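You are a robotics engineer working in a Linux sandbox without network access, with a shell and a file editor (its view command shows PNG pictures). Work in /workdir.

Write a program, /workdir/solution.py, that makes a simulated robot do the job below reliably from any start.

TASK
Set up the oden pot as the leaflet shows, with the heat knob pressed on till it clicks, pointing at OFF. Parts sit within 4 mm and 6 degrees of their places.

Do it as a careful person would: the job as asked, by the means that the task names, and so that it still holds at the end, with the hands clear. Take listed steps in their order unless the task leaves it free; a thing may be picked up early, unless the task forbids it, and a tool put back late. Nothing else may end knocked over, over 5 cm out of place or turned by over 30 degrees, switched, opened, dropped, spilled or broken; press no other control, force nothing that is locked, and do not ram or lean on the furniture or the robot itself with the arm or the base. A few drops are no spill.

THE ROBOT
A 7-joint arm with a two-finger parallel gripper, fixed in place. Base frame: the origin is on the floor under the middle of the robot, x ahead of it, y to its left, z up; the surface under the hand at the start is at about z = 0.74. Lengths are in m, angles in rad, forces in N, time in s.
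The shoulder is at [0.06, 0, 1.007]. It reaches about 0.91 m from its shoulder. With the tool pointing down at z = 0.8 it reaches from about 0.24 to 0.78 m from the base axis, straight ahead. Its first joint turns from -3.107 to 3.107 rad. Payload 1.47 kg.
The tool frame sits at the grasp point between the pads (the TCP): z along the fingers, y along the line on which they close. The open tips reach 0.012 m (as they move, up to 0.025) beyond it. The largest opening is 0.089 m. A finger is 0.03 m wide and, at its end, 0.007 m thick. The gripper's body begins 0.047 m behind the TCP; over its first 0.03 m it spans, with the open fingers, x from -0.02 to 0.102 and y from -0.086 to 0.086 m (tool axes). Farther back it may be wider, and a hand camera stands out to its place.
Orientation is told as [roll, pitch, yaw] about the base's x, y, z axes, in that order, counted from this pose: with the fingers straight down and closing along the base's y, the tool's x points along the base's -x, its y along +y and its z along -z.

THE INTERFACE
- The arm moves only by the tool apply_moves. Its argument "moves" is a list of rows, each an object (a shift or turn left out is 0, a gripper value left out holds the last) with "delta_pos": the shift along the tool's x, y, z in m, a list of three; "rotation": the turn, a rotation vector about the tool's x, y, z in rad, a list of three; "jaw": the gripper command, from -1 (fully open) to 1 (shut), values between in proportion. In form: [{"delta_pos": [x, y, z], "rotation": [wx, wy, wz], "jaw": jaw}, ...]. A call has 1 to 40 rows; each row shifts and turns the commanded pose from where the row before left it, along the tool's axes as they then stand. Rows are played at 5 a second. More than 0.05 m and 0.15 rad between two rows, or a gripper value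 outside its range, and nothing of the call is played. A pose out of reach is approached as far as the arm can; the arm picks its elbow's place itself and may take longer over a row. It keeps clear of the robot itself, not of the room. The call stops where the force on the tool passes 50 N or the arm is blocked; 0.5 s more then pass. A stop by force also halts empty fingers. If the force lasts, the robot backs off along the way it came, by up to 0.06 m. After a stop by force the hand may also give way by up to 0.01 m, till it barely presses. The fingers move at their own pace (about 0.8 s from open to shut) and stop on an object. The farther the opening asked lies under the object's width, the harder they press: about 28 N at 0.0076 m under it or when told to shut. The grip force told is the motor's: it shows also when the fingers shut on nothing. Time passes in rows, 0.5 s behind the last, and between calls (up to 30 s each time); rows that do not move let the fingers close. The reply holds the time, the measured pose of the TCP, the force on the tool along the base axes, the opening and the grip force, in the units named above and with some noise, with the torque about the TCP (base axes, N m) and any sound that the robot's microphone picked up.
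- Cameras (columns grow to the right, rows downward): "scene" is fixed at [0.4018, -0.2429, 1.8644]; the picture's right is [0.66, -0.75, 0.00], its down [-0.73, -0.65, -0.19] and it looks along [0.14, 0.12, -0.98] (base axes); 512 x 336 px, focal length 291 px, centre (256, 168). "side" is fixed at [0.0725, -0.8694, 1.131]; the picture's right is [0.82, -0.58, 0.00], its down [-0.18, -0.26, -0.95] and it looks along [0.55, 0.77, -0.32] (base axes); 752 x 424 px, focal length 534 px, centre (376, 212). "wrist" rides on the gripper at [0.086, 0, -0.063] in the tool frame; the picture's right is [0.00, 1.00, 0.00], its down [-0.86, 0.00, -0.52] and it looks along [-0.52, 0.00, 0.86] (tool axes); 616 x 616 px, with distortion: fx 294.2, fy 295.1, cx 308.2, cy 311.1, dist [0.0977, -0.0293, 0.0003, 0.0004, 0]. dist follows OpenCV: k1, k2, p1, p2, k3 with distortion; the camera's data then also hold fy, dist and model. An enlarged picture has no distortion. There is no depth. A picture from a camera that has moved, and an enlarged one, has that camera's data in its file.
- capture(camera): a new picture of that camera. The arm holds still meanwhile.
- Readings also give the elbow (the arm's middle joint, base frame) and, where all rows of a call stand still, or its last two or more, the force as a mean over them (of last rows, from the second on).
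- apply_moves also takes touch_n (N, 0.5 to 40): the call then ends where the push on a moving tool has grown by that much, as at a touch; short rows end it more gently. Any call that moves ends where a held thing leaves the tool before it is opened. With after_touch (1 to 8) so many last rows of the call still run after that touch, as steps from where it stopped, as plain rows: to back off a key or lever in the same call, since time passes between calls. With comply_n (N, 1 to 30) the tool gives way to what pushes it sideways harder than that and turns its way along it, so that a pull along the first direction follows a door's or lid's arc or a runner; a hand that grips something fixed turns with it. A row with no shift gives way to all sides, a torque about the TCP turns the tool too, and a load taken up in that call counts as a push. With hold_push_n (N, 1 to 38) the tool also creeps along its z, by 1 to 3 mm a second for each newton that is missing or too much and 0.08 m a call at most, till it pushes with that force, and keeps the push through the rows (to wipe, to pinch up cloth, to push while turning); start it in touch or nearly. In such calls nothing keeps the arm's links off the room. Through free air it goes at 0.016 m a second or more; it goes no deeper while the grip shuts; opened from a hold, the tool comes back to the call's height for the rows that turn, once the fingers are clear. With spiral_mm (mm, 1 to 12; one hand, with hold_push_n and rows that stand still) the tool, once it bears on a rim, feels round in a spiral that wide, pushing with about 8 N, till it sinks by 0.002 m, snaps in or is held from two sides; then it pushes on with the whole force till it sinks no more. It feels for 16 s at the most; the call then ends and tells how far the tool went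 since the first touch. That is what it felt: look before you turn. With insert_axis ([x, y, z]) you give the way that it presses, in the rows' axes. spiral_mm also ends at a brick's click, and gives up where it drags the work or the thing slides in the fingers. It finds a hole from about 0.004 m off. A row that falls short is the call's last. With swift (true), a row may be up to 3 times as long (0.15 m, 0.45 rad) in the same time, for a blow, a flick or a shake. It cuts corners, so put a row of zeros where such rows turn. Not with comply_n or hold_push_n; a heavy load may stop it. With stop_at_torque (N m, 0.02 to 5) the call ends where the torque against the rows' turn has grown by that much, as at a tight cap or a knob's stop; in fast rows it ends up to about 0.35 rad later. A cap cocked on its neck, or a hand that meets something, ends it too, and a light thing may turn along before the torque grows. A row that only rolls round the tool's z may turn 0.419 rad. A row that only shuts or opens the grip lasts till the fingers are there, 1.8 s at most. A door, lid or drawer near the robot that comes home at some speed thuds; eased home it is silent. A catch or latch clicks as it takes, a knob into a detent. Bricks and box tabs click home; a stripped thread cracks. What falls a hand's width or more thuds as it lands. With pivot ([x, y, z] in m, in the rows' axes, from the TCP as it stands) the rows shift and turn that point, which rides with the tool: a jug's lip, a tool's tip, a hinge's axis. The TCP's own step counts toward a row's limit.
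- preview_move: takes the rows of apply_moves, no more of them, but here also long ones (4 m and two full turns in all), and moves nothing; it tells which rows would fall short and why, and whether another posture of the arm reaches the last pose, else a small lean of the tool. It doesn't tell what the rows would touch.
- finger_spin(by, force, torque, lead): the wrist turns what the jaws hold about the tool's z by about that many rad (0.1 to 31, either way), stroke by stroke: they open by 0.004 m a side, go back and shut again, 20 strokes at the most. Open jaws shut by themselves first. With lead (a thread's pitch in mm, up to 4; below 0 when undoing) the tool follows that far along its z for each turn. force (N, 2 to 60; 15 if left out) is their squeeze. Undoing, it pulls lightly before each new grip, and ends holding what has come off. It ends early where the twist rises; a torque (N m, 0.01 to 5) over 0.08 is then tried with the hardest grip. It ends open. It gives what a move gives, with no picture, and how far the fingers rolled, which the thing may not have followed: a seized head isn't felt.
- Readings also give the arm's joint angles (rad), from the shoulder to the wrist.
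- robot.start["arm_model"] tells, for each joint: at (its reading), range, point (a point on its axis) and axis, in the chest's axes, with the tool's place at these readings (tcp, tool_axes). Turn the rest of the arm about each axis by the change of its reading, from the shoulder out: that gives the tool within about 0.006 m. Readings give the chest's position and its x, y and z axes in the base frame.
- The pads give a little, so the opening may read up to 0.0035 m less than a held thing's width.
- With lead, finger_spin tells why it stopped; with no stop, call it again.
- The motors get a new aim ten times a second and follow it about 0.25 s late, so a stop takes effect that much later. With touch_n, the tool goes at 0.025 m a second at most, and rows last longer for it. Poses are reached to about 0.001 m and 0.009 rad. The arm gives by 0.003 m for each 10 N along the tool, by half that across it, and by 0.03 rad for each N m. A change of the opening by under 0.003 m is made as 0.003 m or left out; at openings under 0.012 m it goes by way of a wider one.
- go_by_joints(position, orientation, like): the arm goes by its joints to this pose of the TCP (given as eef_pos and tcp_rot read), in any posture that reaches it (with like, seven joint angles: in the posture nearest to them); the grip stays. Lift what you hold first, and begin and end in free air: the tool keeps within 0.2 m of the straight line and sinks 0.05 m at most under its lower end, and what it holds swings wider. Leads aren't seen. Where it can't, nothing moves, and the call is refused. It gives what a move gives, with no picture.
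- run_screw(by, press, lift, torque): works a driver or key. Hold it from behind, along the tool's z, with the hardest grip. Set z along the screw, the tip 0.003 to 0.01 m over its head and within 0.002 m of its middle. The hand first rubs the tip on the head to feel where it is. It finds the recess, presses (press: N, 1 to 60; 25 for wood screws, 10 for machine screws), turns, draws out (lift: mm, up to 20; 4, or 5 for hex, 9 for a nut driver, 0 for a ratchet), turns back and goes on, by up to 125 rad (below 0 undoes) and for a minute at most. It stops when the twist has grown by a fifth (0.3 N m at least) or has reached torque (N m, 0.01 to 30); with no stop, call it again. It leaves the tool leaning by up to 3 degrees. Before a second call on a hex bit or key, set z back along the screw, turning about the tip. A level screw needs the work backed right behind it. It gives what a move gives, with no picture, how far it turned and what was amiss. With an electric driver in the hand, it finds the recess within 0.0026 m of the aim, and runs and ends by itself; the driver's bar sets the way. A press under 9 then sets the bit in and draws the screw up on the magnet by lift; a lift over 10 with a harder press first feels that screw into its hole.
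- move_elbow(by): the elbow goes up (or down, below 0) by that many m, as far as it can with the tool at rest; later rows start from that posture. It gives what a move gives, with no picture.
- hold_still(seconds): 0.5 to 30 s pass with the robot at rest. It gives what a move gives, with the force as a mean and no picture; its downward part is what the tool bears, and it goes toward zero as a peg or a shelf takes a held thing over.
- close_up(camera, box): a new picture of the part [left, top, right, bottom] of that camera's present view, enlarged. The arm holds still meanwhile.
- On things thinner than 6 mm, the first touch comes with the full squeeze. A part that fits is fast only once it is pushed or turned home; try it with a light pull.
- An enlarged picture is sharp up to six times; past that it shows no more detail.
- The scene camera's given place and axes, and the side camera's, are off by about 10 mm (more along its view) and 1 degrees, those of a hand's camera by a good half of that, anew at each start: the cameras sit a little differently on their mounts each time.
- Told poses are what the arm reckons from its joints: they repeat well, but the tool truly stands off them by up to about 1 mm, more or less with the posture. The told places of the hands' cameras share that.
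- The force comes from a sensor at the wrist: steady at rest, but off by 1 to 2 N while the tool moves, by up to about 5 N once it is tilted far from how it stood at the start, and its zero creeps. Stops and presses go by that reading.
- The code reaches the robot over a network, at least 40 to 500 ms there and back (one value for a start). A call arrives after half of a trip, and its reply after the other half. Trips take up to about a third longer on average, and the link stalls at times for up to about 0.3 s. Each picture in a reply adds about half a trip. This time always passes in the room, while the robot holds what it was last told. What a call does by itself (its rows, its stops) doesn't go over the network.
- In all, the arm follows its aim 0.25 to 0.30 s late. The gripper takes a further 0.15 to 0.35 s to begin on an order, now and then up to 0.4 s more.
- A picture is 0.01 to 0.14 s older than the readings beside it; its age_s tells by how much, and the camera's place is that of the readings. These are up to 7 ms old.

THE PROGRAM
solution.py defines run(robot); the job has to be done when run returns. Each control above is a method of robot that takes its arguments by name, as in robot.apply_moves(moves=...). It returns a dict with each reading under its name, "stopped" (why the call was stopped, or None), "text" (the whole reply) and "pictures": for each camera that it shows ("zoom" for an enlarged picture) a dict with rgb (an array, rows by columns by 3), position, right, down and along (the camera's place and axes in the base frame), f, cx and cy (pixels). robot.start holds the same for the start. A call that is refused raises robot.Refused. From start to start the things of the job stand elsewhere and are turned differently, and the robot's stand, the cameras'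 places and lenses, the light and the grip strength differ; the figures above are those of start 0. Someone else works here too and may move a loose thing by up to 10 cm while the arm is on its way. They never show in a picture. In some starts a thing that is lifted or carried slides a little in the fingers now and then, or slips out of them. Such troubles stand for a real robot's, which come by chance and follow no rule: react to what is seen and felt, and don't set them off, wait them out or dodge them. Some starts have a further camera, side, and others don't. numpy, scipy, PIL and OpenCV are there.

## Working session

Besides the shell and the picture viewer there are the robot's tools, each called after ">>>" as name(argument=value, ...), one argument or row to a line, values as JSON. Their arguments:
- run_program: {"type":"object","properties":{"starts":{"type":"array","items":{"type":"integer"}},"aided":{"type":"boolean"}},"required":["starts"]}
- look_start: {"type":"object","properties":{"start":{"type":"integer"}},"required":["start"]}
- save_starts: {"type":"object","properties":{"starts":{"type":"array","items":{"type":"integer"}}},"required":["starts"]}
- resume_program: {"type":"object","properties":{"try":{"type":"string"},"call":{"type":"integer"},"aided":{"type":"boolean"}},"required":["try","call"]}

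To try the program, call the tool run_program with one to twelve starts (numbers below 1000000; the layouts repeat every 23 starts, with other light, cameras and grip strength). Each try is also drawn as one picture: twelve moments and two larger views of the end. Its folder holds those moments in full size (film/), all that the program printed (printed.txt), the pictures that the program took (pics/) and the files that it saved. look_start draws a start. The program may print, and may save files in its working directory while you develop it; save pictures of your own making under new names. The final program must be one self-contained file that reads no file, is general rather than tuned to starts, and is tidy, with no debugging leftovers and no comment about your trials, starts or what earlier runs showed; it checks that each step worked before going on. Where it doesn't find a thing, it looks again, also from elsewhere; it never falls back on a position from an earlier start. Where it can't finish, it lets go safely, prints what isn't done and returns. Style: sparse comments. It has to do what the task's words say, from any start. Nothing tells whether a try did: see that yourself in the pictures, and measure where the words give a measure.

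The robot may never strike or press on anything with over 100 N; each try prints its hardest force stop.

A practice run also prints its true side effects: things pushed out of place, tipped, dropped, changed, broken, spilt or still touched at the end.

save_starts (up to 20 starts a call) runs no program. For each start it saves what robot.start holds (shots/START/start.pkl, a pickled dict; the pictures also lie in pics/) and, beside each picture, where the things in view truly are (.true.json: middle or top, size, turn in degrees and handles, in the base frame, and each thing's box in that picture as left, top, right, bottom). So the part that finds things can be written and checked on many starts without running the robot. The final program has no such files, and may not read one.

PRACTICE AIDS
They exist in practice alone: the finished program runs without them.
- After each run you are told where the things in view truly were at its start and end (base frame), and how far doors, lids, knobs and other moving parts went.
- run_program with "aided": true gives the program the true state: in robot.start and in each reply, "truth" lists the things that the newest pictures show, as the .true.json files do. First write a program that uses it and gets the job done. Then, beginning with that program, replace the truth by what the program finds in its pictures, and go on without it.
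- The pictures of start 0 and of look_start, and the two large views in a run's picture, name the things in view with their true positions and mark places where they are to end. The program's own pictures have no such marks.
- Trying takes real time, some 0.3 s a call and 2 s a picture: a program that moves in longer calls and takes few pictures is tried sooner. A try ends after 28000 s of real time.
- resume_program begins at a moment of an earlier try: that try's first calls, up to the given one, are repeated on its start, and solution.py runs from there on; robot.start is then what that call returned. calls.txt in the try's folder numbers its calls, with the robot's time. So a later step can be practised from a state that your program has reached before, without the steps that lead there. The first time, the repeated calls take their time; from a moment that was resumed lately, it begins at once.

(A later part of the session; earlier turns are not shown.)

```bash
cd /workdir/dev; cat src/d_view.py src/e_plan.py
```

```text
# ---------------------------------------------------------------- pictures

CAMERA = frame((0.0862, 0, -0.0631), np.array([[0, 1, 0], [-0.8556, 0, -0.5177], [-0.5177, 0, 0.8556]]).T)
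BINS = 8
WIDE = (0.007, 0.005, 0.003, 0.002, 0.001)


def nudge(step):
    return frame(step[:3], turn(step[3:]))


class View:
    """A picture of the hand camera. The mount correction is shared by all views and changes in place."""

    def __init__(self, picture, mount, tool, width):
        self.mount, self.tool, self.width = mount, tool, width
        axes = np.array([picture['right'], picture['down'], picture['along']]).T
        self.told = frame(apply(tool, CAMERA[:3, 3]), Rotation.from_matrix(axes).as_matrix())
        self.lens = np.array([[picture['f'], 0, picture['cx'] - 0.5],
                              [0, picture.get('fy', picture['f']), picture['cy'] - 0.5], [0, 0, 1]])
        self.rgb = np.ascontiguousarray(picture['rgb'])
        if picture.get('dist') is not None:
            bent, self.lens = self.lens, self.lens @ np.diag([1.06, 1.06, 1])
            maps = cv2.initUndistortRectifyMap(bent, np.array(picture['dist'], float), None, self.lens,
                                               self.rgb.shape[1::-1], cv2.CV_32FC1)
            self.rgb = cv2.remap(self.rgb, *maps, cv2.INTER_CUBIC, borderMode=cv2.BORDER_REPLICATE)
        self.size = np.array(self.rgb.shape[1::-1])
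        self.image = cv2.GaussianBlur(np.sqrt(self.rgb.astype(np.float32) + 8), (0, 0), 0.8)
        self.cached = None

    def clues(self, table):
        self.cached = self.cached or Clues(self, table)
        return self.cached

    def camera(self):
        return self.told @ nudge(self.mount)

    def matrix(self):
        return self.lens @ inverse(self.camera())[:3]

    def project(self, points):
        matrix = self.matrix()
        pixels = points @ matrix[:, :3].T + matrix[:, 3]
        return pixels[..., :2] / np.maximum(pixels[..., 2:], 0.01)

    def shown(self, kind, pose, others):
        """The edge points of a thing that nothing hides in this picture."""
        eye = self.camera()[:3, 3]
        edges = kind.edges[facing(kind.edges, apply(inverse(pose), eye))]
        pixels = self.project(apply(pose, edges[:, :3]))
        edges = edges[((pixels > 6) & (pixels < self.size - 6)).all(1)]
        covers = [(pose, kind.solids, -0.001), (self.tool, finger_solids(self.width), 0.001)]
        for place, solids, margin in covers + [(other.pose, other.kind.solids, 0.0005) for other in others]:
            there, points = apply(inverse(place), eye), apply(inverse(place) @ pose, edges[:, :3])
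            edges = edges[~np.any([solid.hides(there, points, margin) for solid in solids], axis=0)]
        return edges

    def trace(self, edges, pose, span):
        """Seeks each edge across its course. Gives the planes of sight through the finds, and their contrast."""
        points = apply(pose, edges[:, :3])
        pixels = self.project(points)
        course = unit(self.project(points + 1e-4 * edges[:, 3:6] @ pose[:3, :3].T) - pixels)
        across = course[:, ::-1] * [1, -1]
        reach = np.clip(span * self.lens[0, 0] / apply(inverse(self.camera()), points)[:, 2], 1.5, 24)[:, None]
        steps = np.arange(-np.ceil(reach.max()) - 2, np.ceil(reach.max()) + 2.1, 0.5)
        grid = (pixels[:, None, None] + steps[:, None, None] * across[:, None, None]
                + np.arange(-2, 3)[:, None] * course[:, None, None]).astype(np.float32).reshape(len(points), -1, 2)
        profile = cv2.remap(self.image, grid[..., 0], grid[..., 1], cv2.INTER_LINEAR, borderMode=cv2.BORDER_REPLICATE)
        profile = profile.reshape(len(points), -1, 5, 3).mean(2)
        slope = np.linalg.norm(profile[:, 2:] - profile[:, :-2], axis=2)
        left, middle, right, steps = slope[:, :-2], slope[:, 1:-1], slope[:, 2:], steps[2:-2]
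        merit = ((middle >= left) & (middle > right)) * middle / (middle + 1) * np.exp(-(steps / reach) ** 2) * (abs(steps) <= reach)
        best = np.arange(len(points)), merit.argmax(1)
        offset = steps[best[1]] + 0.25 * (left - right)[best] / np.minimum((left - 2 * middle + right)[best], -1e-6)
        lines = np.c_[across, -(across * pixels).sum(1) - offset]
        return unit(lines @ self.lens), middle[best] * (merit[best] > 0)


Sight = namedtuple('Sight', 'view points planes contrast')


def sights_of(kind, pose, views, others, span):
    shown = [(view, view.shown(kind, pose, others)) for view in views]
    return [Sight(view, edges[:, :3], *view.trace(edges, pose, span)) for view, edges in shown if len(edges) > 5]


def misses(sight, pose):
    """How far the model's points lie from the edges found, and how far they may."""
    local = apply(inverse(sight.view.camera()) @ pose, sight.points)
    return (local * sight.planes).sum(1), 0.0002 + 0.5 * local[:, 2] / sight.view.lens[0, 0], local


def adjust(pose, sights, prior, freedom, span, mount_freedom=None):
    """Moves a pose onto the edges found. freedom is a frame and the six spreads of the prior in it."""
    axes, spreads = freedom
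    for _ in range(5):
        away = inverse(axes) @ pose @ inverse(prior) @ axes
        weights = 1 / np.r_[spreads, np.full(6, 1e-9) if mount_freedom is None else mount_freedom] ** 2
        normal = np.diag(weights)
        pull = -weights * np.r_[away[:3, 3], rotvec(away), sights[0].view.mount * (mount_freedom is not None)]
        for sight in sights:
            miss, noise, local = misses(sight, pose)
            to_axes = inverse(axes) @ sight.view.camera()
            planes = sight.planes @ to_axes[:3, :3].T
            slopes = np.c_[planes, np.cross(apply(to_axes, local), planes), -sight.planes, np.cross(sight.planes, local)]
            trust = np.clip(sight.contrast / 0.5 - 0.3, 0, 1) / (1 + (miss / (0.6 * noise + 0.2 * span)) ** 2) ** 2
            trust *= min(1, 40 / len(miss)) / noise ** 2
            normal += slopes.T @ (trust[:, None] * slopes)
            pull -= slopes.T @ (trust * miss)
        step = np.linalg.solve(normal, pull)
        pose = axes @ nudge(step[:6]) @ inverse(axes) @ pose
        if mount_freedom is not None:
            sights[0].view.mount += step[6:]
    return straight(pose)


def fit(kind, pose, views, others, freedom, prior=None, spans=(0.003, 0.002, 0.0012, 0.0008), mount_freedom=None):
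    """The pose that best matches the edges, and the share of the visible edges that it explains."""
    prior = pose if prior is None else prior
    for span in spans:
        sights = sights_of(kind, pose, views, others, span)
        if not sights:
            return pose, 0.0
        pose = adjust(pose, sights, prior, freedom, span, mount_freedom)
    hits = [(abs(miss) < 1.5 * noise) & (sight.contrast > 0.3) for sight in sights for miss, noise, _ in [misses(sight, pose)]]
    return pose, np.concatenate(hits).sum() / (sum(map(len, hits)) + 10)


def polish(kind, pose, views, others, spreads):
    """Fits a pose that is nearly right, from several starts: the two edges of a thin wall are easily mixed up."""
    fits = []
    for step in [0] if kind in (LONG, SHORT) else [0.0018] if kind in (PAN, BASKET) else [0.0018, 0.0045]:
        fits += [fit(kind, pose @ frame((x, y, 0)), views, others, (pose, spreads), pose, (0.0015, 0.001, 0.0008))
                 for x, y in product({0, step, -step}, repeat=2)]
        best = max(fits, key=lambda found: found[1] - 25 * np.linalg.norm((found[0] - pose)[:3, 3]))
        if best[1] > 0.75:
            break
    return best


# ---------------------------------------------------------------- planning

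class Relief:
    """The height of everything on the table, swollen by a margin."""
    CELL, ORIGIN, SHAPE = 0.002, np.array([-0.3, -1.0]), (1000, 750)

    def __init__(self, things, margin, floor=TABLE):
        self.heights = np.full(self.SHAPE, floor, np.float32)
        for pose, solid in [(thing.pose, solid) for thing in things for solid in thing.kind.solids]:
            corners, mask = apply(pose, solid.corners), np.zeros(self.SHAPE, np.uint8)
            cv2.fillConvexPoly(mask, cv2.convexHull(np.round((corners[:, :2] - self.ORIGIN) / self.CELL).astype(np.int32)), 1)
            left, top, width, height = cv2.boundingRect(mask)
            window = np.s_[top:top + height, left:left + width]
            y, x = np.mgrid[window] * self.CELL + self.ORIGIN[::-1, None, None]
            roof = np.full(x.shape, corners[:, 2].max())
            for a, b, c, d in solid.planes @ inverse(pose):
                if c > 0.3:
                    roof = np.minimum(roof, -(a * x + b * y + d) / c)
            self.heights[window] = np.maximum(self.heights[window], roof * mask[window])
        size = 2 * int(round(margin / self.CELL)) + 1
        self.heights = cv2.dilate(self.heights, cv2.getStructuringElement(cv2.MORPH_ELLIPSE, (size, size)))

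    def under(self, points):
        cells = np.clip(np.round((points[..., :2] - self.ORIGIN) / self.CELL).astype(int), 0, np.array(self.SHAPE[::-1]) - 1)
        return self.heights[cells[..., 1], cells[..., 0]]

    def gap(self, points):
        """The least height of the points over what lies under them."""
        return (points[..., 2] - self.under(points)).min(-1)


# hold: the thing's pose in the tool's frame; sag: how much lower than that it may hang.
Grasp = namedtuple('Grasp', 'cost grip tool hold sag', defaults=(0.0,))
Push = namedtuple('Push', 'shift first last drag')
SHUT = Grip(0, 0, None, 0, 0, 0)
SHUT_HAND = np.vstack([PALM] + [solid.skin(0.005) for solid in finger_solids(0)])


def grasp_in(grip, heading, tilt, roll):
    """The tool's pose in the frame of a grip; a tilt raises the camera's side."""
    flat, sign = about_z(heading), np.copysign(0.015, tilt)
    R = flat @ turn([roll, 0, 0]) @ turn([0, -tilt, 0]) @ DOWN
    depth = grip.width / 125 * np.sin(tilt) ** 2 - np.cos(tilt) ** 2
    corner = np.array([grip.x, grip.y, grip.floor]) * MM + flat @ [sign * depth, 0.012 * roll, 0]
    return frame(corner + R @ [sign, 0, -tip_reach(grip.width * MM)], R)


def grasps(thing, rough):
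    """Ways to take a thing, the most natural first."""
    kind, pose, found = thing.kind, thing.pose, []
    fallen, rolls = tilt_of(pose) > 0.2, [0.0]
    if kind in (LONG, SHORT) and tilt_of(pose) < 0.1:
        pose, rolls = upright(*pose[:3, 3], yaw_of(pose)), [0.0, 0.035, -0.035, 0.07, -0.07]
    for grip in kind.grips:
        base = pose @ kind.rolled(grip.side)
        pinch = grip.side % PI > 0
        if (grip.rough and not rough) or base[2, 2] < (0.93 if pinch else -0.5):
            continue
        tilts = np.arange(5) / 10 if not rough else [0.0] if pinch else np.arange(-16, 17) / 10 if fallen else np.arange(11) / 10
        if grip.across is not None:
            headings = grip.across + np.array([PI, -PI]) / 2
        elif tilt_of(base) > 0.2:
            headings = np.arctan2(base[2, 1], base[2, 0]) + np.add.outer([0, PI], np.arange(-3, 4) * 0.12).ravel()
        else:
            headings = to_polar(base @ frame(R=DOWN))[1] - yaw_of(base) + np.arange(24) * PI / 12
        skews = np.linspace(-grip.slack, grip.slack, 7) if grip.slack else [0.0]
        pivot = frame(np.array([grip.x, grip.y, 0]) * MM)
        for heading, tilt, roll, skew in product(headings, tilts, rolls, skews):
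            tool = base @ pivot @ frame(R=about_z(skew)) @ inverse(pivot) @ grasp_in(grip, heading, tilt, roll)
            hold = inverse(kind.rolled(grip.side) @ grasp_in(grip, heading, tilt, 0.0))
            x, y, z = apply(hold, kind.skin).T
            if tool[2, 2] > 0.05 or np.any((z < -0.043) & (x > -0.05) & (x < 0.11) & (abs(y) < 0.09)):
                continue
            swing = abs(to_polar(tool)[5])
            cost = abs(tilt) + np.arccos(-tool[2, 2].clip(-1, 1)) + 5 * abs(roll) + abs(skew) + abs(grip.x) / 60
            cost += abs(tool[2, 1]) * kind.round
            if swing < 2.7 and not any(np.allclose(hold, failed) for failed in thing.failed_holds):
                found.append(Grasp(cost + 0.03 * swing ** 3 + grip.rough, grip, tool, hold))
    return sorted(found, key=lambda grasp: grasp.cost)


def way_out(tool):
    """The direction in which open fingers leave what is between them."""
    slope = tool[2, 1]
    return UP if abs(slope) < 0.09 else unit(UP - slope * tool[:3, 1]) if abs(slope) < 0.5 else -tool[:3, 2]


class Planner:
    """Checks hand poses against the things round one thing; patience bounds the work spent on that."""

    def __init__(self, arm, others, margin, patience):
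        self.arm, self.fingers, self.patience = arm, {}, patience
        self.tight, self.roomy = Relief(others, margin), Relief(others, 0.01)

    def strain(self, tool, grip):
        """What it costs to have the hand at a pose, opening and closing; None where it cannot be there."""
        if grip not in self.fingers:
            self.fingers[grip] = np.vstack([solid.skin(0.005) for width in (grip.width, grip.opening)
                                            for solid in finger_solids(width * MM)])
        way = way_out(tool)
        path = [tool] if way is UP else [shifted(tool, *(way * back)) for back in (0, 0.017, 0.034, 0.05)]
        for T in path:
            if T[2, 2] > 0.05 or self.roomy.gap(apply(T, PALM)) < 0.005 or self.tight.gap(apply(T, self.fingers[grip])) < 0.001:
                return None
        self.patience -= 1
        joints = self.arm.solve(tool) if self.patience > 0 else None
        if joints is None or self.arm.solve(shifted(path[-1], z=0.015)) is None:
            return None
        if self.roomy.gap(self.arm.link_points(joints)) < 0.005:
            return None
        return 0.03 * abs(joints[6]) ** 3 + 4 * max(joints[3] - 2.7, 0) + 0.3 * (self.roomy.gap(apply(tool, self.fingers[grip])) < 0.001)

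    def transfer(self, thing, places, rough=False, limit=np.inf):
        """The best grasp and the place among those given that it can bring the thing to; limit bounds the taking's cost."""
        best, self.patience = (np.inf, None, None), self.patience - (30 if rough else 1)
        for grasp in grasps(thing, rough) if self.patience > 0 else []:
            if grasp.cost >= min(best[0], limit) or self.patience <= 0:
                break
            pick = self.strain(grasp.tool, grasp.grip)
            if pick is None or grasp.cost + pick >= limit:
                continue
            for place in places(grasp):
                put = self.strain(place @ inverse(grasp.hold), grasp.grip)
                if put is not None and grasp.cost + pick + put < best[0]:
                    best = (grasp.cost + pick + put, grasp, place)
        return best[1:]

    def pushes(self, thing):
        """Ways to slide a thing along without meeting another."""
        skin = apply(inverse(thing.kind.middle), thing.kind.skin)
        points = apply(thing.pose @ thing.kind.middle, skin * np.maximum(1 - 0.005 / skin.max(0), 0))
        outline = Relief([thing], 0.006, floor=0)
        axis = thing.pose[:3, 2 if thing.kind.round else 0]
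        least, found = min(self.tight.gap(points), 0) - 0.002, []
        plate = thing.kind in (LONG, SHORT) and abs(thing.pose[2, 1]) > 0.8
        for angle, length in product(np.arctan2(axis[1], axis[0]) + np.arange(8) * PI / 4, (0.02, 0.04, 0.07, 0.11)):
            way, aside = about_z(angle).T[:2]
            if self.tight.gap(points + along(0 * way, length * way, 0.004)[:, None]).min() > least:
                flats, middle, shift = [about_z(angle + twist) for twist in np.arange(4) * PI / 2], points.mean(0), length * way
                drags = (self.drag(middle + ahead * axis * np.sign(axis @ way), shift, turn(lean * aside) @ flat @ DOWN)
                         for lean, ahead, flat in product((0, 0.3, 0.6), (0, 0.03, 0.055), flats) if plate)
                shoves = (self.shove(thing, outline, middle + offset * aside, shift, flat) for offset, flat in product((0, 0.01, -0.01), flats))
                found += islice((push for push in chain(drags, shoves) if push and not repeats(push, thing.past_pushes)), 1)
        return found

    def drag(self, spot, shift, R):
        """The fingertips bear on a plate and draw it along."""
        first = frame(spot - R[:, 2] * tip_reach(0), R)
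        first = shifted(first, z=spot[2] + 0.0015 - apply(first, SHUT_HAND)[:, 2].min())
        if all(self.strain(shifted(first, *step), SHUT) is not None for step in along(0 * shift, shift, 0.02)):
            return Push(shift, first, shifted(first, *shift), True)
        return None

    def shove(self, thing, outline, spot, shift, flat):
        """The fingertips push from behind, as low as they can, along a line through a spot."""
        way = unit(shift)
        for lean in np.arange(0, 1.1, 0.2):
            R = from_polar(to_polar(frame(spot, flat @ DOWN)) - [0, 0, 0, 0, lean, 0])[:3, :3]
            first = frame(spot - R[:, 2] * tip_reach(0), R)
            first = shifted(first, z=TABLE - apply(first, SHUT_HAND)[:, 2].min())
            while outline.gap(apply(first, SHUT_HAND)) < 0:
                first = shifted(first, *(-0.003 * way))
            steps = along(0 * way, shift + 0.016 * way, 0.004)
            first = shifted(first, z=0.0012 - self.tight.gap(apply(first, SHUT_HAND) + steps[:, None]).min())
            for step in steps[:5]:
                if thing.meets(apply(first, SHUT_HAND) + step):
                    last = shifted(first, *(step + shift))
                    if all(self.strain(T, SHUT) is not None for T in (first, last)):
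                        return Push(shift, first, last, False)
                    break
        return None


def repeats(push, past):
    return sum(unit(push.shift) @ unit(old.shift) > 0.9 and np.linalg.norm((push.first - old.first)[:3, 3]) < 0.015 for old in past) > 1


def variants(kind, pose):
    """The poses that count as the same for a thing of this kind."""
    return [pose @ frame(R=about_z(a)) for a in np.arange(0, 2 * PI - 0.01, kind.period or PI / 6)]
```

```bash
cd /workdir/dev; cat src/f_find.py
```

```text
# ---------------------------------------------------------------- searching

def shades(view):
    """Warmth, greenness and brightness of each pixel."""
    red, green, blue = np.log(view.image ** 2 + 4).transpose(2, 0, 1)
    return np.dstack([red - blue, green - (red + blue) / 2, (red + green + blue) / 3])


def table_shade(views):
    """The table is the bluest thing in sight."""
    pixels = np.vstack([shades(view)[:400:4, ::4].reshape(-1, 3) for view in views])
    return np.median(pixels[pixels[:, 0] < np.percentile(pixels[:, 0], 15) + 0.07], axis=0)


class Clues:
    """The colours and edges in a picture that the known things do not explain."""
    COARSE = 4

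    def __init__(self, view, table):
        self.view = view
        shade = shades(view)
        bare = abs(shade[..., 0] - table[0]) < 0.07
        shade -= np.float32([*table[:2], np.median(shade[..., 2][bare]) if bare.mean() > 0.02 else table[2]])
        outside = ((np.maximum(np.float32(low) - shade, shade - np.float32(high)) / np.float32([0.1, 0.03, 0.25])).max(2)
                   for low, high in COLOURS.values())
        self.all_colours = np.dstack([(100 - 200 * distance.clip(0, 1)).astype(np.int8) for distance in outside])
        dx, dy = [cv2.Sobel(view.image, cv2.CV_32F, *order) * 12.5 for order in ((1, 0), (0, 1))]
        self.all_edges = cv2.Canny(dx.astype(np.int16), dy.astype(np.int16), 16, 32, L2gradient=True) > 0
        self.course = (np.arctan2(2 * (dx * dy).sum(2), (dx * dx - dy * dy).sum(2)) / 2 + PI / 2) * BINS / PI

    def besides(self, others):
        """Sets aside what these things and the hand hide or explain."""
        view, step = self.view, self.COARSE
        columns, rows = np.meshgrid(*[np.arange(step / 2, size + step / 2, step) for size in view.size])
        rays = (np.c_[columns.ravel(), rows.ravel(), np.ones(rows.size)] @ np.linalg.inv(view.lens).T).astype(np.float32)
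        self.colours, edges = self.all_colours.copy(), self.all_edges.astype(np.uint8)
        self.depth = np.where(rows > 0.92 * view.size[1], 0, np.inf)
        for thing in [None] + list(others):
            pose, solids = (thing.pose, thing.kind.solids) if thing else (view.tool, finger_solids(view.width))
            camera = (inverse(pose) @ view.camera()).astype(np.float32)
            depth = np.min([solid.distances(camera[:3, 3], rays @ camera[:3, :3].T) for solid in solids], axis=0)
            depth = cv2.erode(depth.reshape(rows.shape), np.ones((1, 1) if thing else (5, 5)))
            self.depth = np.minimum(self.depth, depth)
            if thing and np.isfinite(depth).any():
                covered = np.isfinite(depth).repeat(step, 0).repeat(step, 1)[:view.size[1], :view.size[0]]
                for tint in set(thing.kind.tints):
                    self.colours[covered, tint] = np.minimum(self.colours[covered, tint], 0)
                shown = view.shown(thing.kind, pose, [other for other in others if other is not thing])
                ends = view.project(apply(pose, shown[:, None, :3] + np.array([[-0.003], [0.003]]) * shown[:, None, 3:6]))
                cv2.polylines(edges, list(ends.round().astype(np.int32)), False, 0, 3)
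        near = [(edges > 0) & (abs(wrap(self.course - k - 0.5, BINS)) < 1.0) for k in range(BINS)]
        self.gaps = np.dstack([cv2.convertScaleAbs(cv2.distanceTransform((~mask).astype(np.uint8), cv2.DIST_L2, 3), alpha=3)
                               for mask in near])
        return self

    def locate(self, rows, poses):
        """Pixel, depth and visibility of model points, for many poses at once."""
        matrices = (self.view.matrix() @ poses).astype(np.float32)
        x, y, depth = (matrices[:, :, :3] @ rows[:, :3].T.astype(np.float32) + matrices[:, :, 3:]).transpose(1, 0, 2)
        depth = np.maximum(depth, 0.01)
        x, y, (width, height) = x / depth, y / depth, self.view.size
        column, row = (x + 0.5).clip(0, width - 1).astype(int), (y + 0.5).clip(0, height - 1).astype(int)
        eyes = np.einsum('nji,nj->ni', poses[:, :3, :3], self.view.camera()[:3, 3] - poses[:, :3, 3])
        seen = (x > 2) & (x < width - 3) & (y > 2) & (y < height - 3) & facing(rows, eyes)
        return matrices, x, y, column, row, depth, seen & (depth < self.depth[row // self.COARSE, column // self.COARSE] + 0.004)

    def bare(self, spots):
        """Which of these points show the table."""
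        *_, column, row, _, seen = self.locate(np.c_[spots, np.tile(dots([(0, 0)], 0)[0, 3:], (len(spots), 1))], np.eye(4)[None])
        return (seen & (self.colours[row, column, 0] > 50))[0]

    def colour_score(self, kind, poses):
        if not len(kind.paint):
            return np.zeros(len(poses))
        *_, column, row, _, seen = self.locate(kind.paint, poses)
        votes = self.colours[row, column, kind.tints] * seen / 100
        means = np.array([votes[:, group].sum(1) / (0.7 * seen[:, group].sum(1) + 0.3 * group.sum())
                          for tint in set(kind.tints) for group in [kind.tints == tint]])
        return (means.mean(0) + means.min(0)) / 2

    def edge_score(self, kind, poses, slack, count):
        sketch = kind.sketch[:count]
        matrices, x, y, column, row, depth, seen = self.locate(sketch, poses)
        dx, dy, dz = (matrices[:, :, :3] @ sketch[:, 3:6].T.astype(np.float32)).transpose(1, 0, 2)
        course = np.floor(np.arctan2(dy - y * dz, dx - x * dz) * (BINS / PI)).astype(int) % BINS
        hits = np.exp(-(self.gaps[row, column, course] / (3.6 + 3 * slack * self.view.lens[0, 0] / depth)) ** 2)
        return ((hits - 0.35) * seen).sum(1) / (0.65 * (0.7 * seen.sum(1) + 0.15 * len(sketch)))


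def score(kind, poses, clues, slack, count=200):
    """How well poses agree with the pictures, by colour and by so many edge points."""
    return np.concatenate([sum(0.5 * clue.colour_score(kind, part) + clue.edge_score(kind, part, slack, count) for clue in clues)
                           for part in np.array_split(poses, len(poses) * count // 200000 + 1)])


def uprights(kind, spots, yaws=None):
    """Poses on the spots, turned every way."""
    if yaws is None:
        yaws = np.arange(0, kind.period or 0.01, min(0.3, 0.016 / kind.radius))
    poses = np.tile([upright(0, 0, 0, yaw) for yaw in yaws], (len(spots), 1, 1))
    poses[:, :3, 3] = np.repeat(spots, len(yaws), axis=0)
    return poses


def tumbled(kind, spots, yaw, relief):
    """Poses in which a thing may have come to rest over the spots."""
    def sometimes(share, spread):
        return RANDOM.normal(0, spread, count) * (RANDOM.random(count) < share)

    count, poses = len(spots), np.tile(np.eye(4, dtype=np.float32), (len(spots), 1, 1))
    roll = RANDOM.integers(0, kind.sides + 1, count) * PI / 2 + sometimes(0.5, 0.5 if kind.sides else 0.25)
    yaws = yaw + RANDOM.integers(0, 2, count) * PI + sometimes(0.8, 0.1) + sometimes(0.6, PI)
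    spin = RANDOM.uniform(0, 2 * PI, count) if kind.round else RANDOM.integers(0, 1 + (kind is BASKET), count) * PI / 2
    turns = Rotation.from_euler('xyz', np.c_[roll, sometimes(0.3, 0.25), yaws]) * Rotation.from_rotvec(np.outer(spin, UP))
    poses[:, :3, :3] = turns.as_matrix()
    poses[:, :2, 3] = spots - poses[:, :2, 2] * kind.height / 2
    feelers = np.c_[kind.skin, np.ones(len(kind.skin))][RANDOM.permutation(len(kind.skin))[:100]].astype(np.float32)
    for part in np.array_split(poses, count // 3000 + 1):
        part[:, 2, 3] = -relief.gap(feelers @ part[:, :3].transpose(0, 2, 1))
    return poses


def leaders(kind, poses, scores, count):
    """The best poses that differ from each other."""
    order = np.argsort(-scores)[:40 * count]
    marks = np.einsum('nij,mj->nmi', poses[order, :3], [[kind.radius / 2, 0, 0, 1], [0, 0, kind.height, 1]]).reshape(-1, 6)
    free, kept = np.ones(len(order), bool), []
    while free.any() and len(kept) < count:
        kept.append(free.argmax())
        free &= np.linalg.norm(marks - marks[kept[-1]], axis=1) > 0.012
    return poses[order[kept]]


def search(kind, poses, clues, pivot, loose, step, count):
    """Sifts rough poses and shakes the best ones into place. loose marks how they may move about the pivot."""
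    if len(poses) > 20000:
        poses = poses[np.argsort(-score(kind, poses, clues, 1.5 * step, 40))[:20000]]
    poses = leaders(kind, poses, score(kind, poses, clues, step), count)
    sizes = np.abs(apply(inverse(pivot), kind.skin)).max(0)
    sway = loose * np.r_[1, 1, 1, 1 / np.maximum(sizes[[[1, 2], [0, 2], [0, 1]]].max(1), 0.025)]
    for slack in np.geomspace(step, 0.001, 8 if loose.sum() < 6 else 16):
        shakes = RANDOM.normal(size=(len(poses), 60, 6)) * RANDOM.uniform(0.2, 1, (len(poses), 60, 1)) * slack * sway
        shakes[:, 0] = 0
        tries = (poses @ pivot)[:, None] @ nudges(shakes) @ inverse(pivot)
        scores = score(kind, tries.reshape(-1, 4, 4), clues, slack).reshape(-1, 60)
        poses = tries[np.arange(len(poses)), scores.argmax(1)]
    return [straight(pose) for pose in leaders(kind, poses, scores.max(1), 4)]


def nudges(steps):
    moves = np.tile(np.eye(4), steps.shape[:-1] + (1, 1))
    moves[..., :3, :3] = Rotation.from_rotvec(steps[..., 3:].reshape(-1, 3)).as_matrix().reshape(moves[..., :3, :3].shape)
    moves[..., :3, 3] = steps[..., :3]
    return moves


def rested(kind, pose, relief):
    """The pose laid level on what is under it; None if it leans, or if nothing is known to bear it."""
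    up = pose[2, :3]
    ways = np.array([UP, -UP, unit(up * [1, 1, 0])] if kind.round else [*np.eye(3), *-np.eye(3)])
    way = ways[np.argmax(ways @ up)]
    if way @ up < np.cos(0.13):
        return None
    twist = unit(np.cross(way, up)) * np.arccos(min(way @ up, 1))
    pose = pose @ kind.middle @ frame(R=turn(twist)) @ inverse(kind.middle)
    points = apply(pose, np.vstack([solid.skin(0.004) for solid in kind.solids]))
    foot = points[:, 2].min()
    heights = relief.under(points[points[:, 2] < foot + 0.001])
    heights = heights[abs(heights - foot) < 0.006]
    return shifted(pose, z=float(heights.max()) - foot) if len(heights) else None


class Match(namedtuple('Match', 'score quality pose')):
    """score sums up the views' colours and edges; quality is the share of the edges that fit exactly."""

    def merit(self):
        return min(self.score, 4 * self.quality) + 2 * self.quality


NOTHING = Match(0, 0, None)
LEVEL = np.array([0.02, 0.02, 1e-5, 1e-5, 1e-5, 0.3])
SLOTTED = np.array([0.02, 0.001, 0.0005, 0.07, 0.002, 0.01])
FREE = np.array([0.02, 0.02, 0.02, 0.3, 0.3, 0.3])


def match(kind, poses, views, others, table, spreads=LEVEL, step=0.008, count=24):
    """The best pose for a thing in the views, beginning from rough ones."""
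    def fitted(pose, axes=None, freedom=spreads):
        pose, quality = fit(kind, pose, views, others, (pose @ pivot if axes is None else axes, freedom))
        return Match(score(kind, pose[None], clues, 0.0007)[0], quality, pose)

    clues, loose = [view.clues(table).besides(others) for view in views], spreads > np.repeat([0.001, 0.015], 3)
    pivot = kind.middle if loose.all() else np.eye(4)
    best = max(map(fitted, search(kind, poses, clues, pivot, loose, step, count)), key=Match.merit)
    if best.quality < 0.8:
        near = [best.pose @ frame(sign * 0.003 * way) for way in np.eye(3)[loose[:3]] for sign in (1, -1)]
        best = max([best, *map(fitted, near)], key=Match.merit)
    if loose.all():
        if kind.sides == 2:
            best = max(best, fitted(best.pose @ kind.rolled(PI)), key=Match.merit)
        level = rested(kind, best.pose, Relief(others, 0))
        if level is not None:
            level = fitted(level, frame((level @ pivot)[:3, 3]), LEVEL)
            best = level if level.quality > best.quality - 0.06 else best
    return best


def scatter(kind, pose, reach, step=0.006):
    """Poses on a level grid round a pose, turned every way."""
    offsets = np.arange(-reach, reach + 1e-6, step)
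    spots = pose[:3, 3] + [[x, y, 0] for x in offsets for y in offsets]
    return uprights(kind, spots, None if kind.period else [0.0]) @ frame(R=about_z(yaw_of(pose)))


def finger_offset(view):
    """How far the two fingers seem to lie to one side of the tool's middle."""
    half, tip, offsets = view.width / MM / 2 + 7.3, tip_reach(view.width) / MM, []
    for y in (half, -half):
        edges = stroke((15, y, tip - 14), (15, y, tip - 6), UP, UP, 1)
        sight = Sight(view, edges[:, :3], *view.trace(edges, view.tool, 0.004))
        offsets.append(np.median(-misses(sight, view.tool)[0] / sight.planes[:, 0]))
    return np.mean(offsets)


def fit_mount(pose, wide, enlarged, table):
    """Corrects the camera's mount until all views agree about the heater. Gives the heater's match."""
    sights, spreads = [], np.r_[[0.007] * 3, [0.012] * 3]
    for view in wide:
        found = match(HEATER, scatter(HEATER, pose, 0.024, 0.012), [view], [], table, FREE * [1, 1, 1, 0.04, 0.04, 1], count=6)
        if found.quality > 0.5:
            sights += sights_of(HEATER, found.pose, [view], [], 0.001)
    if len(sights) < 3:
        return Match(0, 0, pose)
    for span in (0.1, 0.03, 0.01, 0.003):
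        pose = adjust(pose, sights, pose, (pose, LEVEL), span, spreads)
    pose, quality = fit(HEATER, pose, enlarged, [], (pose, LEVEL), spans=(0.003, 0.002, 0.001, 0.001), mount_freedom=spreads)
    # This swings the line of sight onto the fingers, about a point as far off as the heater was.
    wide[0].mount += np.clip(np.median([finger_offset(view) for view in wide]), -0.0015, 0.0015) * np.array([-1.6, 0, 0, 0, 5.3, 0])
    return Match(len(sights), quality, pose)
```

```bash
cd /workdir/dev; sed -n 1,420p src/g_job.py
```

```text
# ---------------------------------------------------------------- the scene

SEARCH_ORDER = (HEATER, LEAFLET, PAN, PIERCED, PLAIN, STAND, LONG, SHORT, BASKET, WARMER, MUSTARD, KNOB)
THREE_SIDES = ((-1.5, 0.5, 0.0), (0.0, 0.2, 0.7), (1.5, 0.5, 0.0))  # heading, slant and lean


class Scene:
    """Knows where the things are, and moves the hand among them to look."""

    def __init__(self, robot):
        self.robot, self.arm, self.mount = robot, Arm(robot), np.zeros(6)
        self.heater, self.leaflet, self.stand = Thing(HEATER), Thing(LEAFLET), Thing(STAND)
        self.parts = [Thing(kind) for kind in (KNOB, PAN, LONG, SHORT, SHORT, BASKET, PIERCED, PLAIN, WARMER, MUSTARD)]
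        self.knob, self.pan, *self.dividers, self.basket, self.pierced, self.plain, self.warmer, self.mustard = self.parts
        self.things = [self.heater, self.leaflet, self.stand] + self.parts
        self.held, self.grasp, self.span, self.recheck, self.fences = None, None, 0.0, False, []
        self.shade, self.outline, self.spots = None, None, None

    def around(self, *left_out):
        return [thing for thing in self.things if thing.pose is not None and thing not in left_out]

    def relief(self, margin):
        """The heights to keep clear of; while a thing is missing, it may stand anywhere."""
        missing = [thing.kind.height for thing in self.parts if thing.pose is None]
        return Relief(self.around(self.held) + self.fences, margin, TABLE + max(missing, default=0))

    # ---- moving

    def hand_points(self):
        points = [PALM] + [solid.skin(0.012) for solid in finger_solids(self.arm.width)]
        return np.vstack(points + ([apply(self.grasp.hold, self.held.kind.skin)] if self.held else []))

    def expect(self, stopped):
        """Makes sure that a move ran through, and that the hand still holds what it held."""
        if self.held:
            self.held.pose = self.arm.pose @ self.grasp.hold
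            if self.arm.width < 0.4 * self.grasp.grip.width * MM or 'left the tool' in (self.arm.reply['stopped'] or ''):
                back = (self.grasp.tool - self.arm.pose)[:2, 3]
                self.held.pose = shifted(self.held.pose, *(unit(back) * min(np.linalg.norm(back), 0.05)))
                self.held.lose()
                self.held, self.recheck = None, True
                raise Trouble('it slipped out of the fingers')
            if abs(self.arm.width - self.span) > 0.003:
                self.grasp, self.span = self.grasp._replace(sag=self.held.kind.height), self.arm.width
                raise Trouble('it has shifted in the fingers')
        if stopped:
            raise Trouble(stopped)

    def travel(self, goal):
        """Goes to a pose, with a second try if a joint comes to its end on the way."""
        if abs(self.arm.joints[2]) > (1.3 if self.held else 0.9):
            self.unwind()
        if self.cross(goal):
            self.unwind()
            self.expect(self.cross(goal))

    def unwind(self):
        """Brings the elbow back up, with the hand high over the table."""
        high = from_polar([0.5, to_polar(self.arm.aim)[1] / 2, TABLE + 0.42, 0, 0, 0])
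        self.cross(high)
        note('unwind %s' % self.arm.joints, self.heater, None)
        if self.arm.pose[2, 3] < TABLE + 0.25 or not self.arm.jump(high):
            raise Trouble('the arm could not unwind')
        self.expect(None)

    def cross(self, goal):
        """Rises, crosses over everything near the robot, and comes down on the goal. Tells if it fell short."""
        arm, relief, points = self.arm, self.relief(0.025), self.hand_points()
        start, end = to_polar(arm.aim), to_polar(goal)
        height, clearance = min(start[2], end[2]), 0.03 + self.grasp.sag if self.held else 0.018
        for _ in range(6):
            first, last = [state if state[2] >= height else to_polar(arm.within_reach(from_polar(np.r_[state[:2], height, state[3:]])))
                           for state in (start, end)]
            middle = [first, last]
            if abs(first[1] - last[1]) > 0.25 or abs(first[5] - last[5]) > 0.6:
                middle[1:1] = [np.r_[0.6, state[1:3], state[3:5] / 2, state[5]] for state in (first, last) if state[0] > 0.63]
            gaps = [relief.gap(apply(T, points)) for T in [from_polar(first)] + spread(middle, 0.03)]
            for joints in [arm.solve(from_polar(state)) for state in middle]:
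                gaps += [] if joints is None else [relief.gap(arm.link_points(joints))]
            if min(gaps) > clearance:
                break
            height += min(clearance + 0.003 - min(gaps), 0.1)
        pace = 0.032 if self.held else 0.046
        stopped = arm.play(spread([start] + middle, pace))
        if not stopped:
            self.expect(None)
            stopped = arm.play(spread([last, end], pace), touch_n=10) or arm.settle(goal)
        self.expect(None if stopped == FELL_SHORT else stopped)
        return stopped

    def viewpoint(self, point, distance, heading, slant=0.3, lean=0.0, side=0.0):
        """A free tool pose that has a point in view: slant is the line of sight's angle to the fingers."""
        relief, points = self.relief(0.025), self.hand_points()
        azimuth = to_polar(frame(point, DOWN))[1]
        options = product((0, 0.05, 0.1, 0.16, 0.24), (0, 0.1, -0.1, 0.2, -0.2, 0.3, 0.45, 0.6, 0.75, 0.9), (1, 0.5, 0), (0, 0.25))
        options = sorted(options, key=lambda o: 8 * o[0] + abs(o[1] - lean) + abs(heading) * (1 - o[2]) + 2 * o[3])
        for more, outward, share, ahead in options:
            sight = unit(np.array([-np.tan(slant - ahead), np.tan(side), 1]))
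            R = from_polar([0, azimuth, 0, 0, -outward, share * np.clip(heading, -2.3, 2.3)])[:3, :3]
            T = frame(point - R @ (CAMERA[:3, 3] + (distance + more) * sight), R)
            if 0.23 < to_polar(T)[0] < 0.7 + 0.08 * outward and relief.gap(apply(T, points)) > 0.025:
                joints = self.arm.solve(T)
                if joints is not None and 0.85 < joints[3] < 2.7 and joints[5] > 0.25:
                    return T
        raise Trouble('there is no place to look from')

    # ---- looking

    def capture(self):
        return View(self.robot.capture(camera='wrist')['pictures']['wrist'], self.mount, self.arm.pose, self.arm.width)

    def enlarge(self, view, thing):
        pixels = view.project(apply(thing.pose, thing.kind.skin))
        low, high = pixels.min(0).clip(0, view.size), pixels.max(0).clip(0, view.size)
        half = np.clip((high - low).max() / 2 + 15, 60, view.size.min() / 2)
        middle = ((low + high) / 2).clip(half, view.size - half)
        reply = self.robot.close_up(camera='wrist', box=[int(v) for v in np.r_[middle - half, middle + half]])
        return View(reply['pictures']['zoom'], self.mount, view.tool, view.width)

    def look_at(self, thing, heading, slant=0.3, lean=0.0):
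        """A wide and an enlarged view of a thing."""
        kind = thing.kind
        point = apply(thing.pose, [0, 0, kind.height * 0.8])
        self.travel(self.viewpoint(point, max(0.17, 2.1 * kind.radius), heading, slant, lean))
        view = self.capture()
        return [view, self.enlarge(view, thing)]

    def sweep(self, number):
        """Pictures of the whole table, from other places for each number."""
        views = []
        radius, height, lean, azimuths = ((0.5, 0.44, 0.45, (0.6, -0.1, -0.8)), (0.6, 0.38, 0.6, (-0.9, -0.45, 0.1, 0.5)),
                                          (0.4, 0.36, 0.3, (0.8, 0.25, -0.4, -1.0)))[number % 3]
        for azimuth in azimuths:
            T = from_polar([radius, azimuth, TABLE + height, 0, -lean, 0])
            if self.shade is not None or views or not self.arm.jump(T):
                self.travel(T)
            views.append(self.capture())
        return views

    def map_table(self, views):
        """Finds the table's colour and outline."""
        self.shade = table_shade(views)
        x, y = np.meshgrid(np.arange(0.1, 1.2, 0.012), np.arange(-0.95, 0.95, 0.012))
        spots = np.c_[x.ravel(), y.ravel(), np.full(x.size, TABLE)]
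        bare = np.any([view.clues(self.shade).besides([]).bare(spots) for view in views], axis=0)
        bare = cv2.morphologyEx(bare.reshape(x.shape).astype(np.uint8), cv2.MORPH_OPEN, np.ones((5, 5))).ravel() > 0
        if bare.sum() < 500:
            raise Trouble('the table is not in sight')
        self.outline = cv2.convexHull(spots[bare, :2].astype(np.float32))
        self.spots = np.array([spot for spot in spots if self.inset(spot) > 0 and np.hypot(*spot[:2]) < 1.05])
        corners = cv2.boxPoints(cv2.minAreaRect(self.outline))
        for a, b in zip(corners, np.roll(corners, -1, 0)):
            out = (a + b) / 2 - corners.mean(0)
            if abs(out[1]) > abs(out[0]):
                self.fences.append(Thing(FENCE, upright(*(a + b) / 2, TABLE, np.arctan2(out[1], out[0]))))

    def inset(self, spot):
        return cv2.pointPolygonTest(self.outline, (float(spot[0]), float(spot[1])), True)

    def find(self, kind, views, others, step=0.008):
        """Seeks a thing that stands on the table, or a divider in the stand."""
        if kind in (LONG, SHORT):
            if self.stand.pose is None:
                return NOTHING
            steps = [[x, y * MM, 0.01, roll, 0, 0] for x in np.arange(-0.04, 0.041, 0.004) for _, y in SLOTS for roll in (-0.07, 0, 0.07)]
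            return match(kind, self.stand.pose @ nudges(np.array(steps)), views, others, self.shade, SLOTTED, step=0.003)
        yaws = np.arange(-0.9, 0.9, 0.06) if kind is LEAFLET else None
        return match(kind, uprights(kind, self.spots, yaws), views, others, self.shade, step=step)

    def find_fallen(self, thing, views):
        """Seeks a thing in any pose, mostly near where it was last."""
        kind, others = thing.kind, self.around()
        near = (thing.last @ kind.middle)[:2, 3] + RANDOM.normal(size=(160000, 2)) * RANDOM.choice([0.03, 0.07, 0.14], (160000, 1))
        far = RANDOM.choice(self.spots, 60000)[:, :2] + RANDOM.uniform(-0.006, 0.006, (60000, 2))
        poses = tumbled(kind, np.vstack([near, far]), yaw_of(thing.last), Relief(others, 0.002))
        return match(kind, poses, views, others, self.shade, FREE, count=60)

    def find_rack(self, views):
        """Seeks the stand with all three dividers in it."""
        found = self.find(RACK, views, self.around(self.stand))
        note('find rack', self.stand, found)
        if found.score > 1 and found.quality > 0.5:
            self.stand.pose, self.stand.sure = found.pose, True
            for part, (_, y) in zip(self.dividers, SLOTS):
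                part.pose, part.sure = found.pose @ frame((0, y * MM, 0.01), turn([-0.07, 0, 0])), True

    def recognise(self, views):
        """Seeks all that is missing, the large things first."""
        for thing in sorted(self.things, key=lambda thing: SEARCH_ORDER.index(thing.kind)):
            if thing is self.stand and all(part.pose is None for part in self.dividers):
                self.find_rack(views)
            if thing.pose is None:
                found = self.find(thing.kind, views, self.around())
                note('find', thing, found)
                if thing in self.parts and thing.last is not None:
                    fallen = self.find_fallen(thing, views)
                    note('find fallen', thing, fallen)
                    if (fallen.score > 0.9 or fallen.quality > 0.72) and fallen.merit() > found.merit() + 0.3:
                        found = fallen
                if found.score > 0.45 and found.quality > 0.3:
                    thing.pose, thing.sure = found.pose, found.score > 1.3

    def survey(self):
        views = self.sweep(0)
        self.map_table(views)
        for number in range(1, 5):
            found = self.find(HEATER, views[-4:], [], step=0.015)
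            if found.score > 0:
                self.heater.pose = found.pose
                self.leaflet.pose = self.find(LEAFLET, views[-4:], [], step=0.015).pose
                if self.calibrate():
                    break
            views = self.sweep(number)
        else:
            raise Trouble('the heater was not found')
        self.leaflet.lose()
        for number in (1, 2, None):
            self.recognise(views)
            if number is None or len(self.around()) == len(self.things):
                break
            views = self.sweep(number)

    def calibrate(self):
        """Looks at the heater from all round, to learn how the camera sits on the hand."""
        wide, enlarged, middle = [], [], apply(self.heater.pose, [0, 0, 0.06])
        for heading, distance, slant, side in ((-2.0, 0.3, 0.3, 0), (-1.0, 0.4, 0.1, 0.45), (0, 0.25, 0.55, 0),
                                               (0, 0.42, 0.3, -0.5), (1.0, 0.4, 0.0, 0), (2.0, 0.3, 0.3, 0)):
            self.travel(self.viewpoint(middle, distance, heading, slant, side=side))
            wide.append(self.capture())
            enlarged.append(self.enlarge(wide[-1], self.heater))
        found = fit_mount(self.heater.pose, wide, enlarged, self.shade)
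        note('mount %s' % (self.mount / MM), self.heater, found)
        if found.quality < 0.7:
            self.mount[:] = 0
            return False
        self.heater.pose = found.pose
        return True

    def square_heading(self, thing):
        """The heading nearest to outward from which a thing's long side lies across the picture."""
        return wrap(yaw_of(thing.pose) + PI / 2 - to_polar(upright(*thing.pose[:3, 3]) @ frame(R=DOWN))[1], PI)

    def refit(self, thing, views):
        """Takes up a small shift of a standing thing; tells the share of its edges that were seen."""
        pose, quality = polish(thing.kind, thing.pose, views, self.around(thing), LEVEL * [0.1, 0.1, 1, 1, 1, 0.03])
        note('refit', thing, Match(0, quality, pose))
        if quality > 0.4:
            thing.pose = pose
        return quality

    def move_pot(self, pose):
        """Takes a new pose for the heater, and the parts in it along."""
        change = pose @ inverse(self.heater.pose)
        for thing in [self.heater] + [part for part in self.parts if part.placed]:
            thing.pose = straight(change @ thing.pose)

    def follow_pot(self, views):
        """Measures the heater anew, and the part that guides the next ones; tells whether they were where they had been."""
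        pose, guide = self.heater.pose, self.pierced if self.pierced.placed else self.pan
        pose, quality = fit(HEATER, pose, views, self.around(self.heater), (pose, LEVEL * [0.15, 0.15, 1, 1, 1, 0.05]))
        note('pot', self.heater, Match(0, quality, pose))
        if quality > 0.4:
            self.move_pot(pose)
        return max(quality, self.refit(guide, views) if guide.placed else 0) > 0.4

    def find_pot(self):
        """Looks for the heater where it is not as expected."""
        pot = [self.heater] + [part for part in self.parts if part.placed]
        for side in THREE_SIDES:
            views = self.look_at(self.heater, *side)
            if self.follow_pot(views):
                return
            found = match(joined(pot), scatter(HEATER, self.heater.pose, 0.108, 0.012), views[:1], self.around(*pot), self.shade, step=0.012)
            note('find pot', self.heater, found)
            if found.quality > 0.55 and found.score > 0.6:
                return self.move_pot(found.pose)
        self.recheck = True
        raise Trouble('the heater was not found again')

    def in_slot(self, thing, views):
        """The poses that a divider can have in its slot of the stand."""
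        before = self.stand.pose
        found = match(STAND, scatter(STAND, before, 0.024), views, self.around(self.stand), self.shade, step=0.004, count=8)
        note('stand', self.stand, found)
        if found.quality > 0.45:
            self.stand.pose = min(variants(STAND, found.pose), key=lambda T: abs(wrap(yaw_of(T) - yaw_of(before))))
        x, y, _ = (inverse(before) @ thing.pose)[:3, 3]
        slot = min((slot * MM for _, slot in SLOTS), key=lambda slot: abs(slot - y))
        return self.stand.pose @ nudges(np.array([[x + more * MM, slot + 0.007 * roll, 0.01, roll, 0, 0]
                                                  for more in range(-32, 33, 2) for roll in np.linspace(-0.14, 0.14, 9)]))

    def measure(self, thing):
        """Finds the exact pose of a thing that is about where it was expected. Gives the views, if it is there."""
        kind, pose, others = thing.kind, thing.pose, self.around(thing)
        standing = tilt_of(pose) < 0.08 and abs(pose[2, 3] - TABLE) < 0.005
        slotted = (kind in (LONG, SHORT) and tilt_of(pose) < 0.2 and abs(pose[2, 3] - TABLE - 0.01) < 0.003
                   and self.stand.pose is not None and np.linalg.norm((pose - self.stand.pose)[:2, 3]) < 0.07)
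        if standing or slotted:
            heading = self.square_heading(thing) if kind in (LONG, SHORT, PAN) else 0
            views = self.look_at(thing, heading) + (self.look_at(thing, heading, 0.1, 0.6) if kind in (LONG, SHORT) else [])
            poses = scatter(kind, upright(*pose[:2, 3], TABLE, yaw_of(pose)), 0.012) if standing else self.in_slot(thing, views)
            found = match(kind, poses, views, others, self.shade, LEVEL if standing else SLOTTED, step=0.004, count=12)
            note('measure', thing, found)
            if found.quality > 0.45 and found.score + 2 * found.quality > 2.1:
                thing.pose, thing.sure = found.pose, True
                return views
        views = [view for side in THREE_SIDES for view in self.look_at(thing, *side)]
        shakes = nudges(RANDOM.normal(size=(600, 6)) * [0.005, 0.005, 0.005, 0.1, 0.05, 2 if kind is KNOB else 0.05])
        found = match(kind, pose @ kind.middle @ shakes @ inverse(kind.middle), views[1::2], others, self.shade, FREE, 0.004, 12)
        note('measure free', thing, found)
        if found.quality > 0.4 and found.score + 2 * found.quality > 2.2:
            thing.pose, thing.sure = found.pose, True
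            return views
        thing.lose()
        return None

    def seek(self, thing, number):
        """Looks for a missing thing: round where it was last, later all over the table."""
        self.arm.set_opening(0.089)
        if number > 1 and thing in self.dividers:
            # One divider may have been taken for another.
            for other in self.dividers:
                if not other.placed:
                    other.lose()
        if thing.last is None or number % 2:
            views = self.sweep(number)
        else:
            views, point = [], np.r_[(thing.last @ thing.kind.middle)[:2, 3], TABLE + 0.04]
            for heading, slant, lean in THREE_SIDES:
                self.travel(self.viewpoint(point, 0.32 + 0.04 * number, heading + 0.25 * number, 0.8 * slant, lean))
                views.append(self.capture())
        self.doubt(views)
        self.recognise(views)
        if not thing.sure and not all([self.measure(other) for other in self.doubtful(thing) if other.pose is not None]):
            self.recognise(views)

    def in_sight(self, thing, views):
        near = [view for view in views if np.linalg.norm((view.told - thing.pose)[:3, 3]) < 0.55]
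        return sum(len(view.shown(thing.kind, thing.pose, self.around(thing))) for view in near) > 0.3 * len(thing.kind.edges)

    def doubt(self, views):
        """Marks the loose things that the pictures do not show where they were."""
        for thing in self.around(self.heater, self.leaflet):
            kind, pose, others = thing.kind, thing.pose, self.around(thing)
            if not thing.placed and self.in_sight(thing, views):
                if fit(kind, pose, views, others, (pose, FREE / 8), spans=(0.004, 0.002, 0.001))[1] < 0.25:
                    note('doubted', thing, None)
                    thing.sure = False

    def doubtful(self, besides):
        return [thing for thing in [self.stand] + self.parts if not thing.sure and thing is not besides]

    def locate(self, thing, searches=5):
        """Measures a thing, and seeks it if need be. Gives the views, or None if it is not found."""
        for number in range(searches + 1):
            views = thing.pose is not None and self.measure(thing)
            if views:
                return views
            if number < searches:
                self.seek(thing, number)
        return None

    def study(self, thing):
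        """Measures a thing, and makes sure of the others. Gives the views."""
        for _ in range(2):
            views = self.locate(thing)
            if not views:
                raise Stuck(f'the {thing.kind.name} was not found')
            self.doubt(views[::2])
            for other in self.doubtful(thing):
                self.locate(other, 2)
            if thing.pose is not None:
                return views
        raise Trouble('it was lost from sight')


# ---------------------------------------------------------------- the job

PAD = frame((0, 0, 0.012))
HUNG = (PAN, LONG, SHORT, BASKET)  # the camera cannot tell how far these have slid in the fingers


class Job(Scene):
    """Takes the parts and sets them in their places."""

    # ---- places

    def place_of(self, thing):
        heater, kind = self.heater.pose, thing.kind
        if kind in (KNOB, PAN, MUSTARD):
            spot = {KNOB: (119, -45, 71), PAN: (-31, 0, 24), MUSTARD: (119, 42, 70)}[kind]
            return heater @ frame(np.array(spot) * MM)
        if kind is WARMER:
            hole, spot = apply(self.pierced.pose, [-16.3 * MM, 39.3 * MM, 0]), apply(heater, [-103.6 * MM, 39.3 * MM, 0])
            return upright(*(hole[:2] + np.clip((spot - hole)[:2] / 2, -0.0007, 0.0007)), TABLE + 27.5 * MM)
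        # The pan has some play. Parts follow it fully where they fit closely, and else half way.
        shares, middle = {LONG: (1, 1), SHORT: (1, 1), BASKET: (0.5, 0.5)}.get(kind, (1, 0.5)), self.place_of(self.pan)
        pan = middle @ upright(*shares * (inverse(middle) @ self.pan.pose)[:2, 3], 0, shares[1] * yaw_of(self.misfit(self.pan)))
        if kind is SHORT:
            return pan @ upright((36.2 if thing is self.dividers[1] else -36.2) * MM, 0, 3.5 * MM, PI / 2)
        spot = {LONG: (0, 0, 3.5), BASKET: (72.3, -39.4, 3.5), PIERCED: (-55.7, 0, 65), PLAIN: (55.8, 0, 65)}[kind]
        return pan @ frame(np.array(spot) * MM)

    def nearest_place(self, thing, pose):
        """The thing's place, turned as near to a pose as it may be."""
        place, period = self.place_of(thing), thing.kind.period
        twist = yaw_of(pose) - yaw_of(place)
        return place @ frame(R=about_z(twist - (wrap(twist, period) if period else 0)))

    def misfit(self, thing):
        return inverse(self.nearest_place(thing, thing.pose)) @ thing.pose

    def in_place(self, thing, slack=0.0035):
        error = self.misfit(thing)
        note('error %s %.1f' % (error[:3, 3] / MM, np.degrees(yaw_of(error))), thing, None)
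        return (np.linalg.norm(error[:2, 3]) < slack and abs(error[2, 3]) < 0.003
                and tilt_of(error) < 0.08 and abs(yaw_of(error)) < (0.3 if thing is self.knob else 0.07))
```

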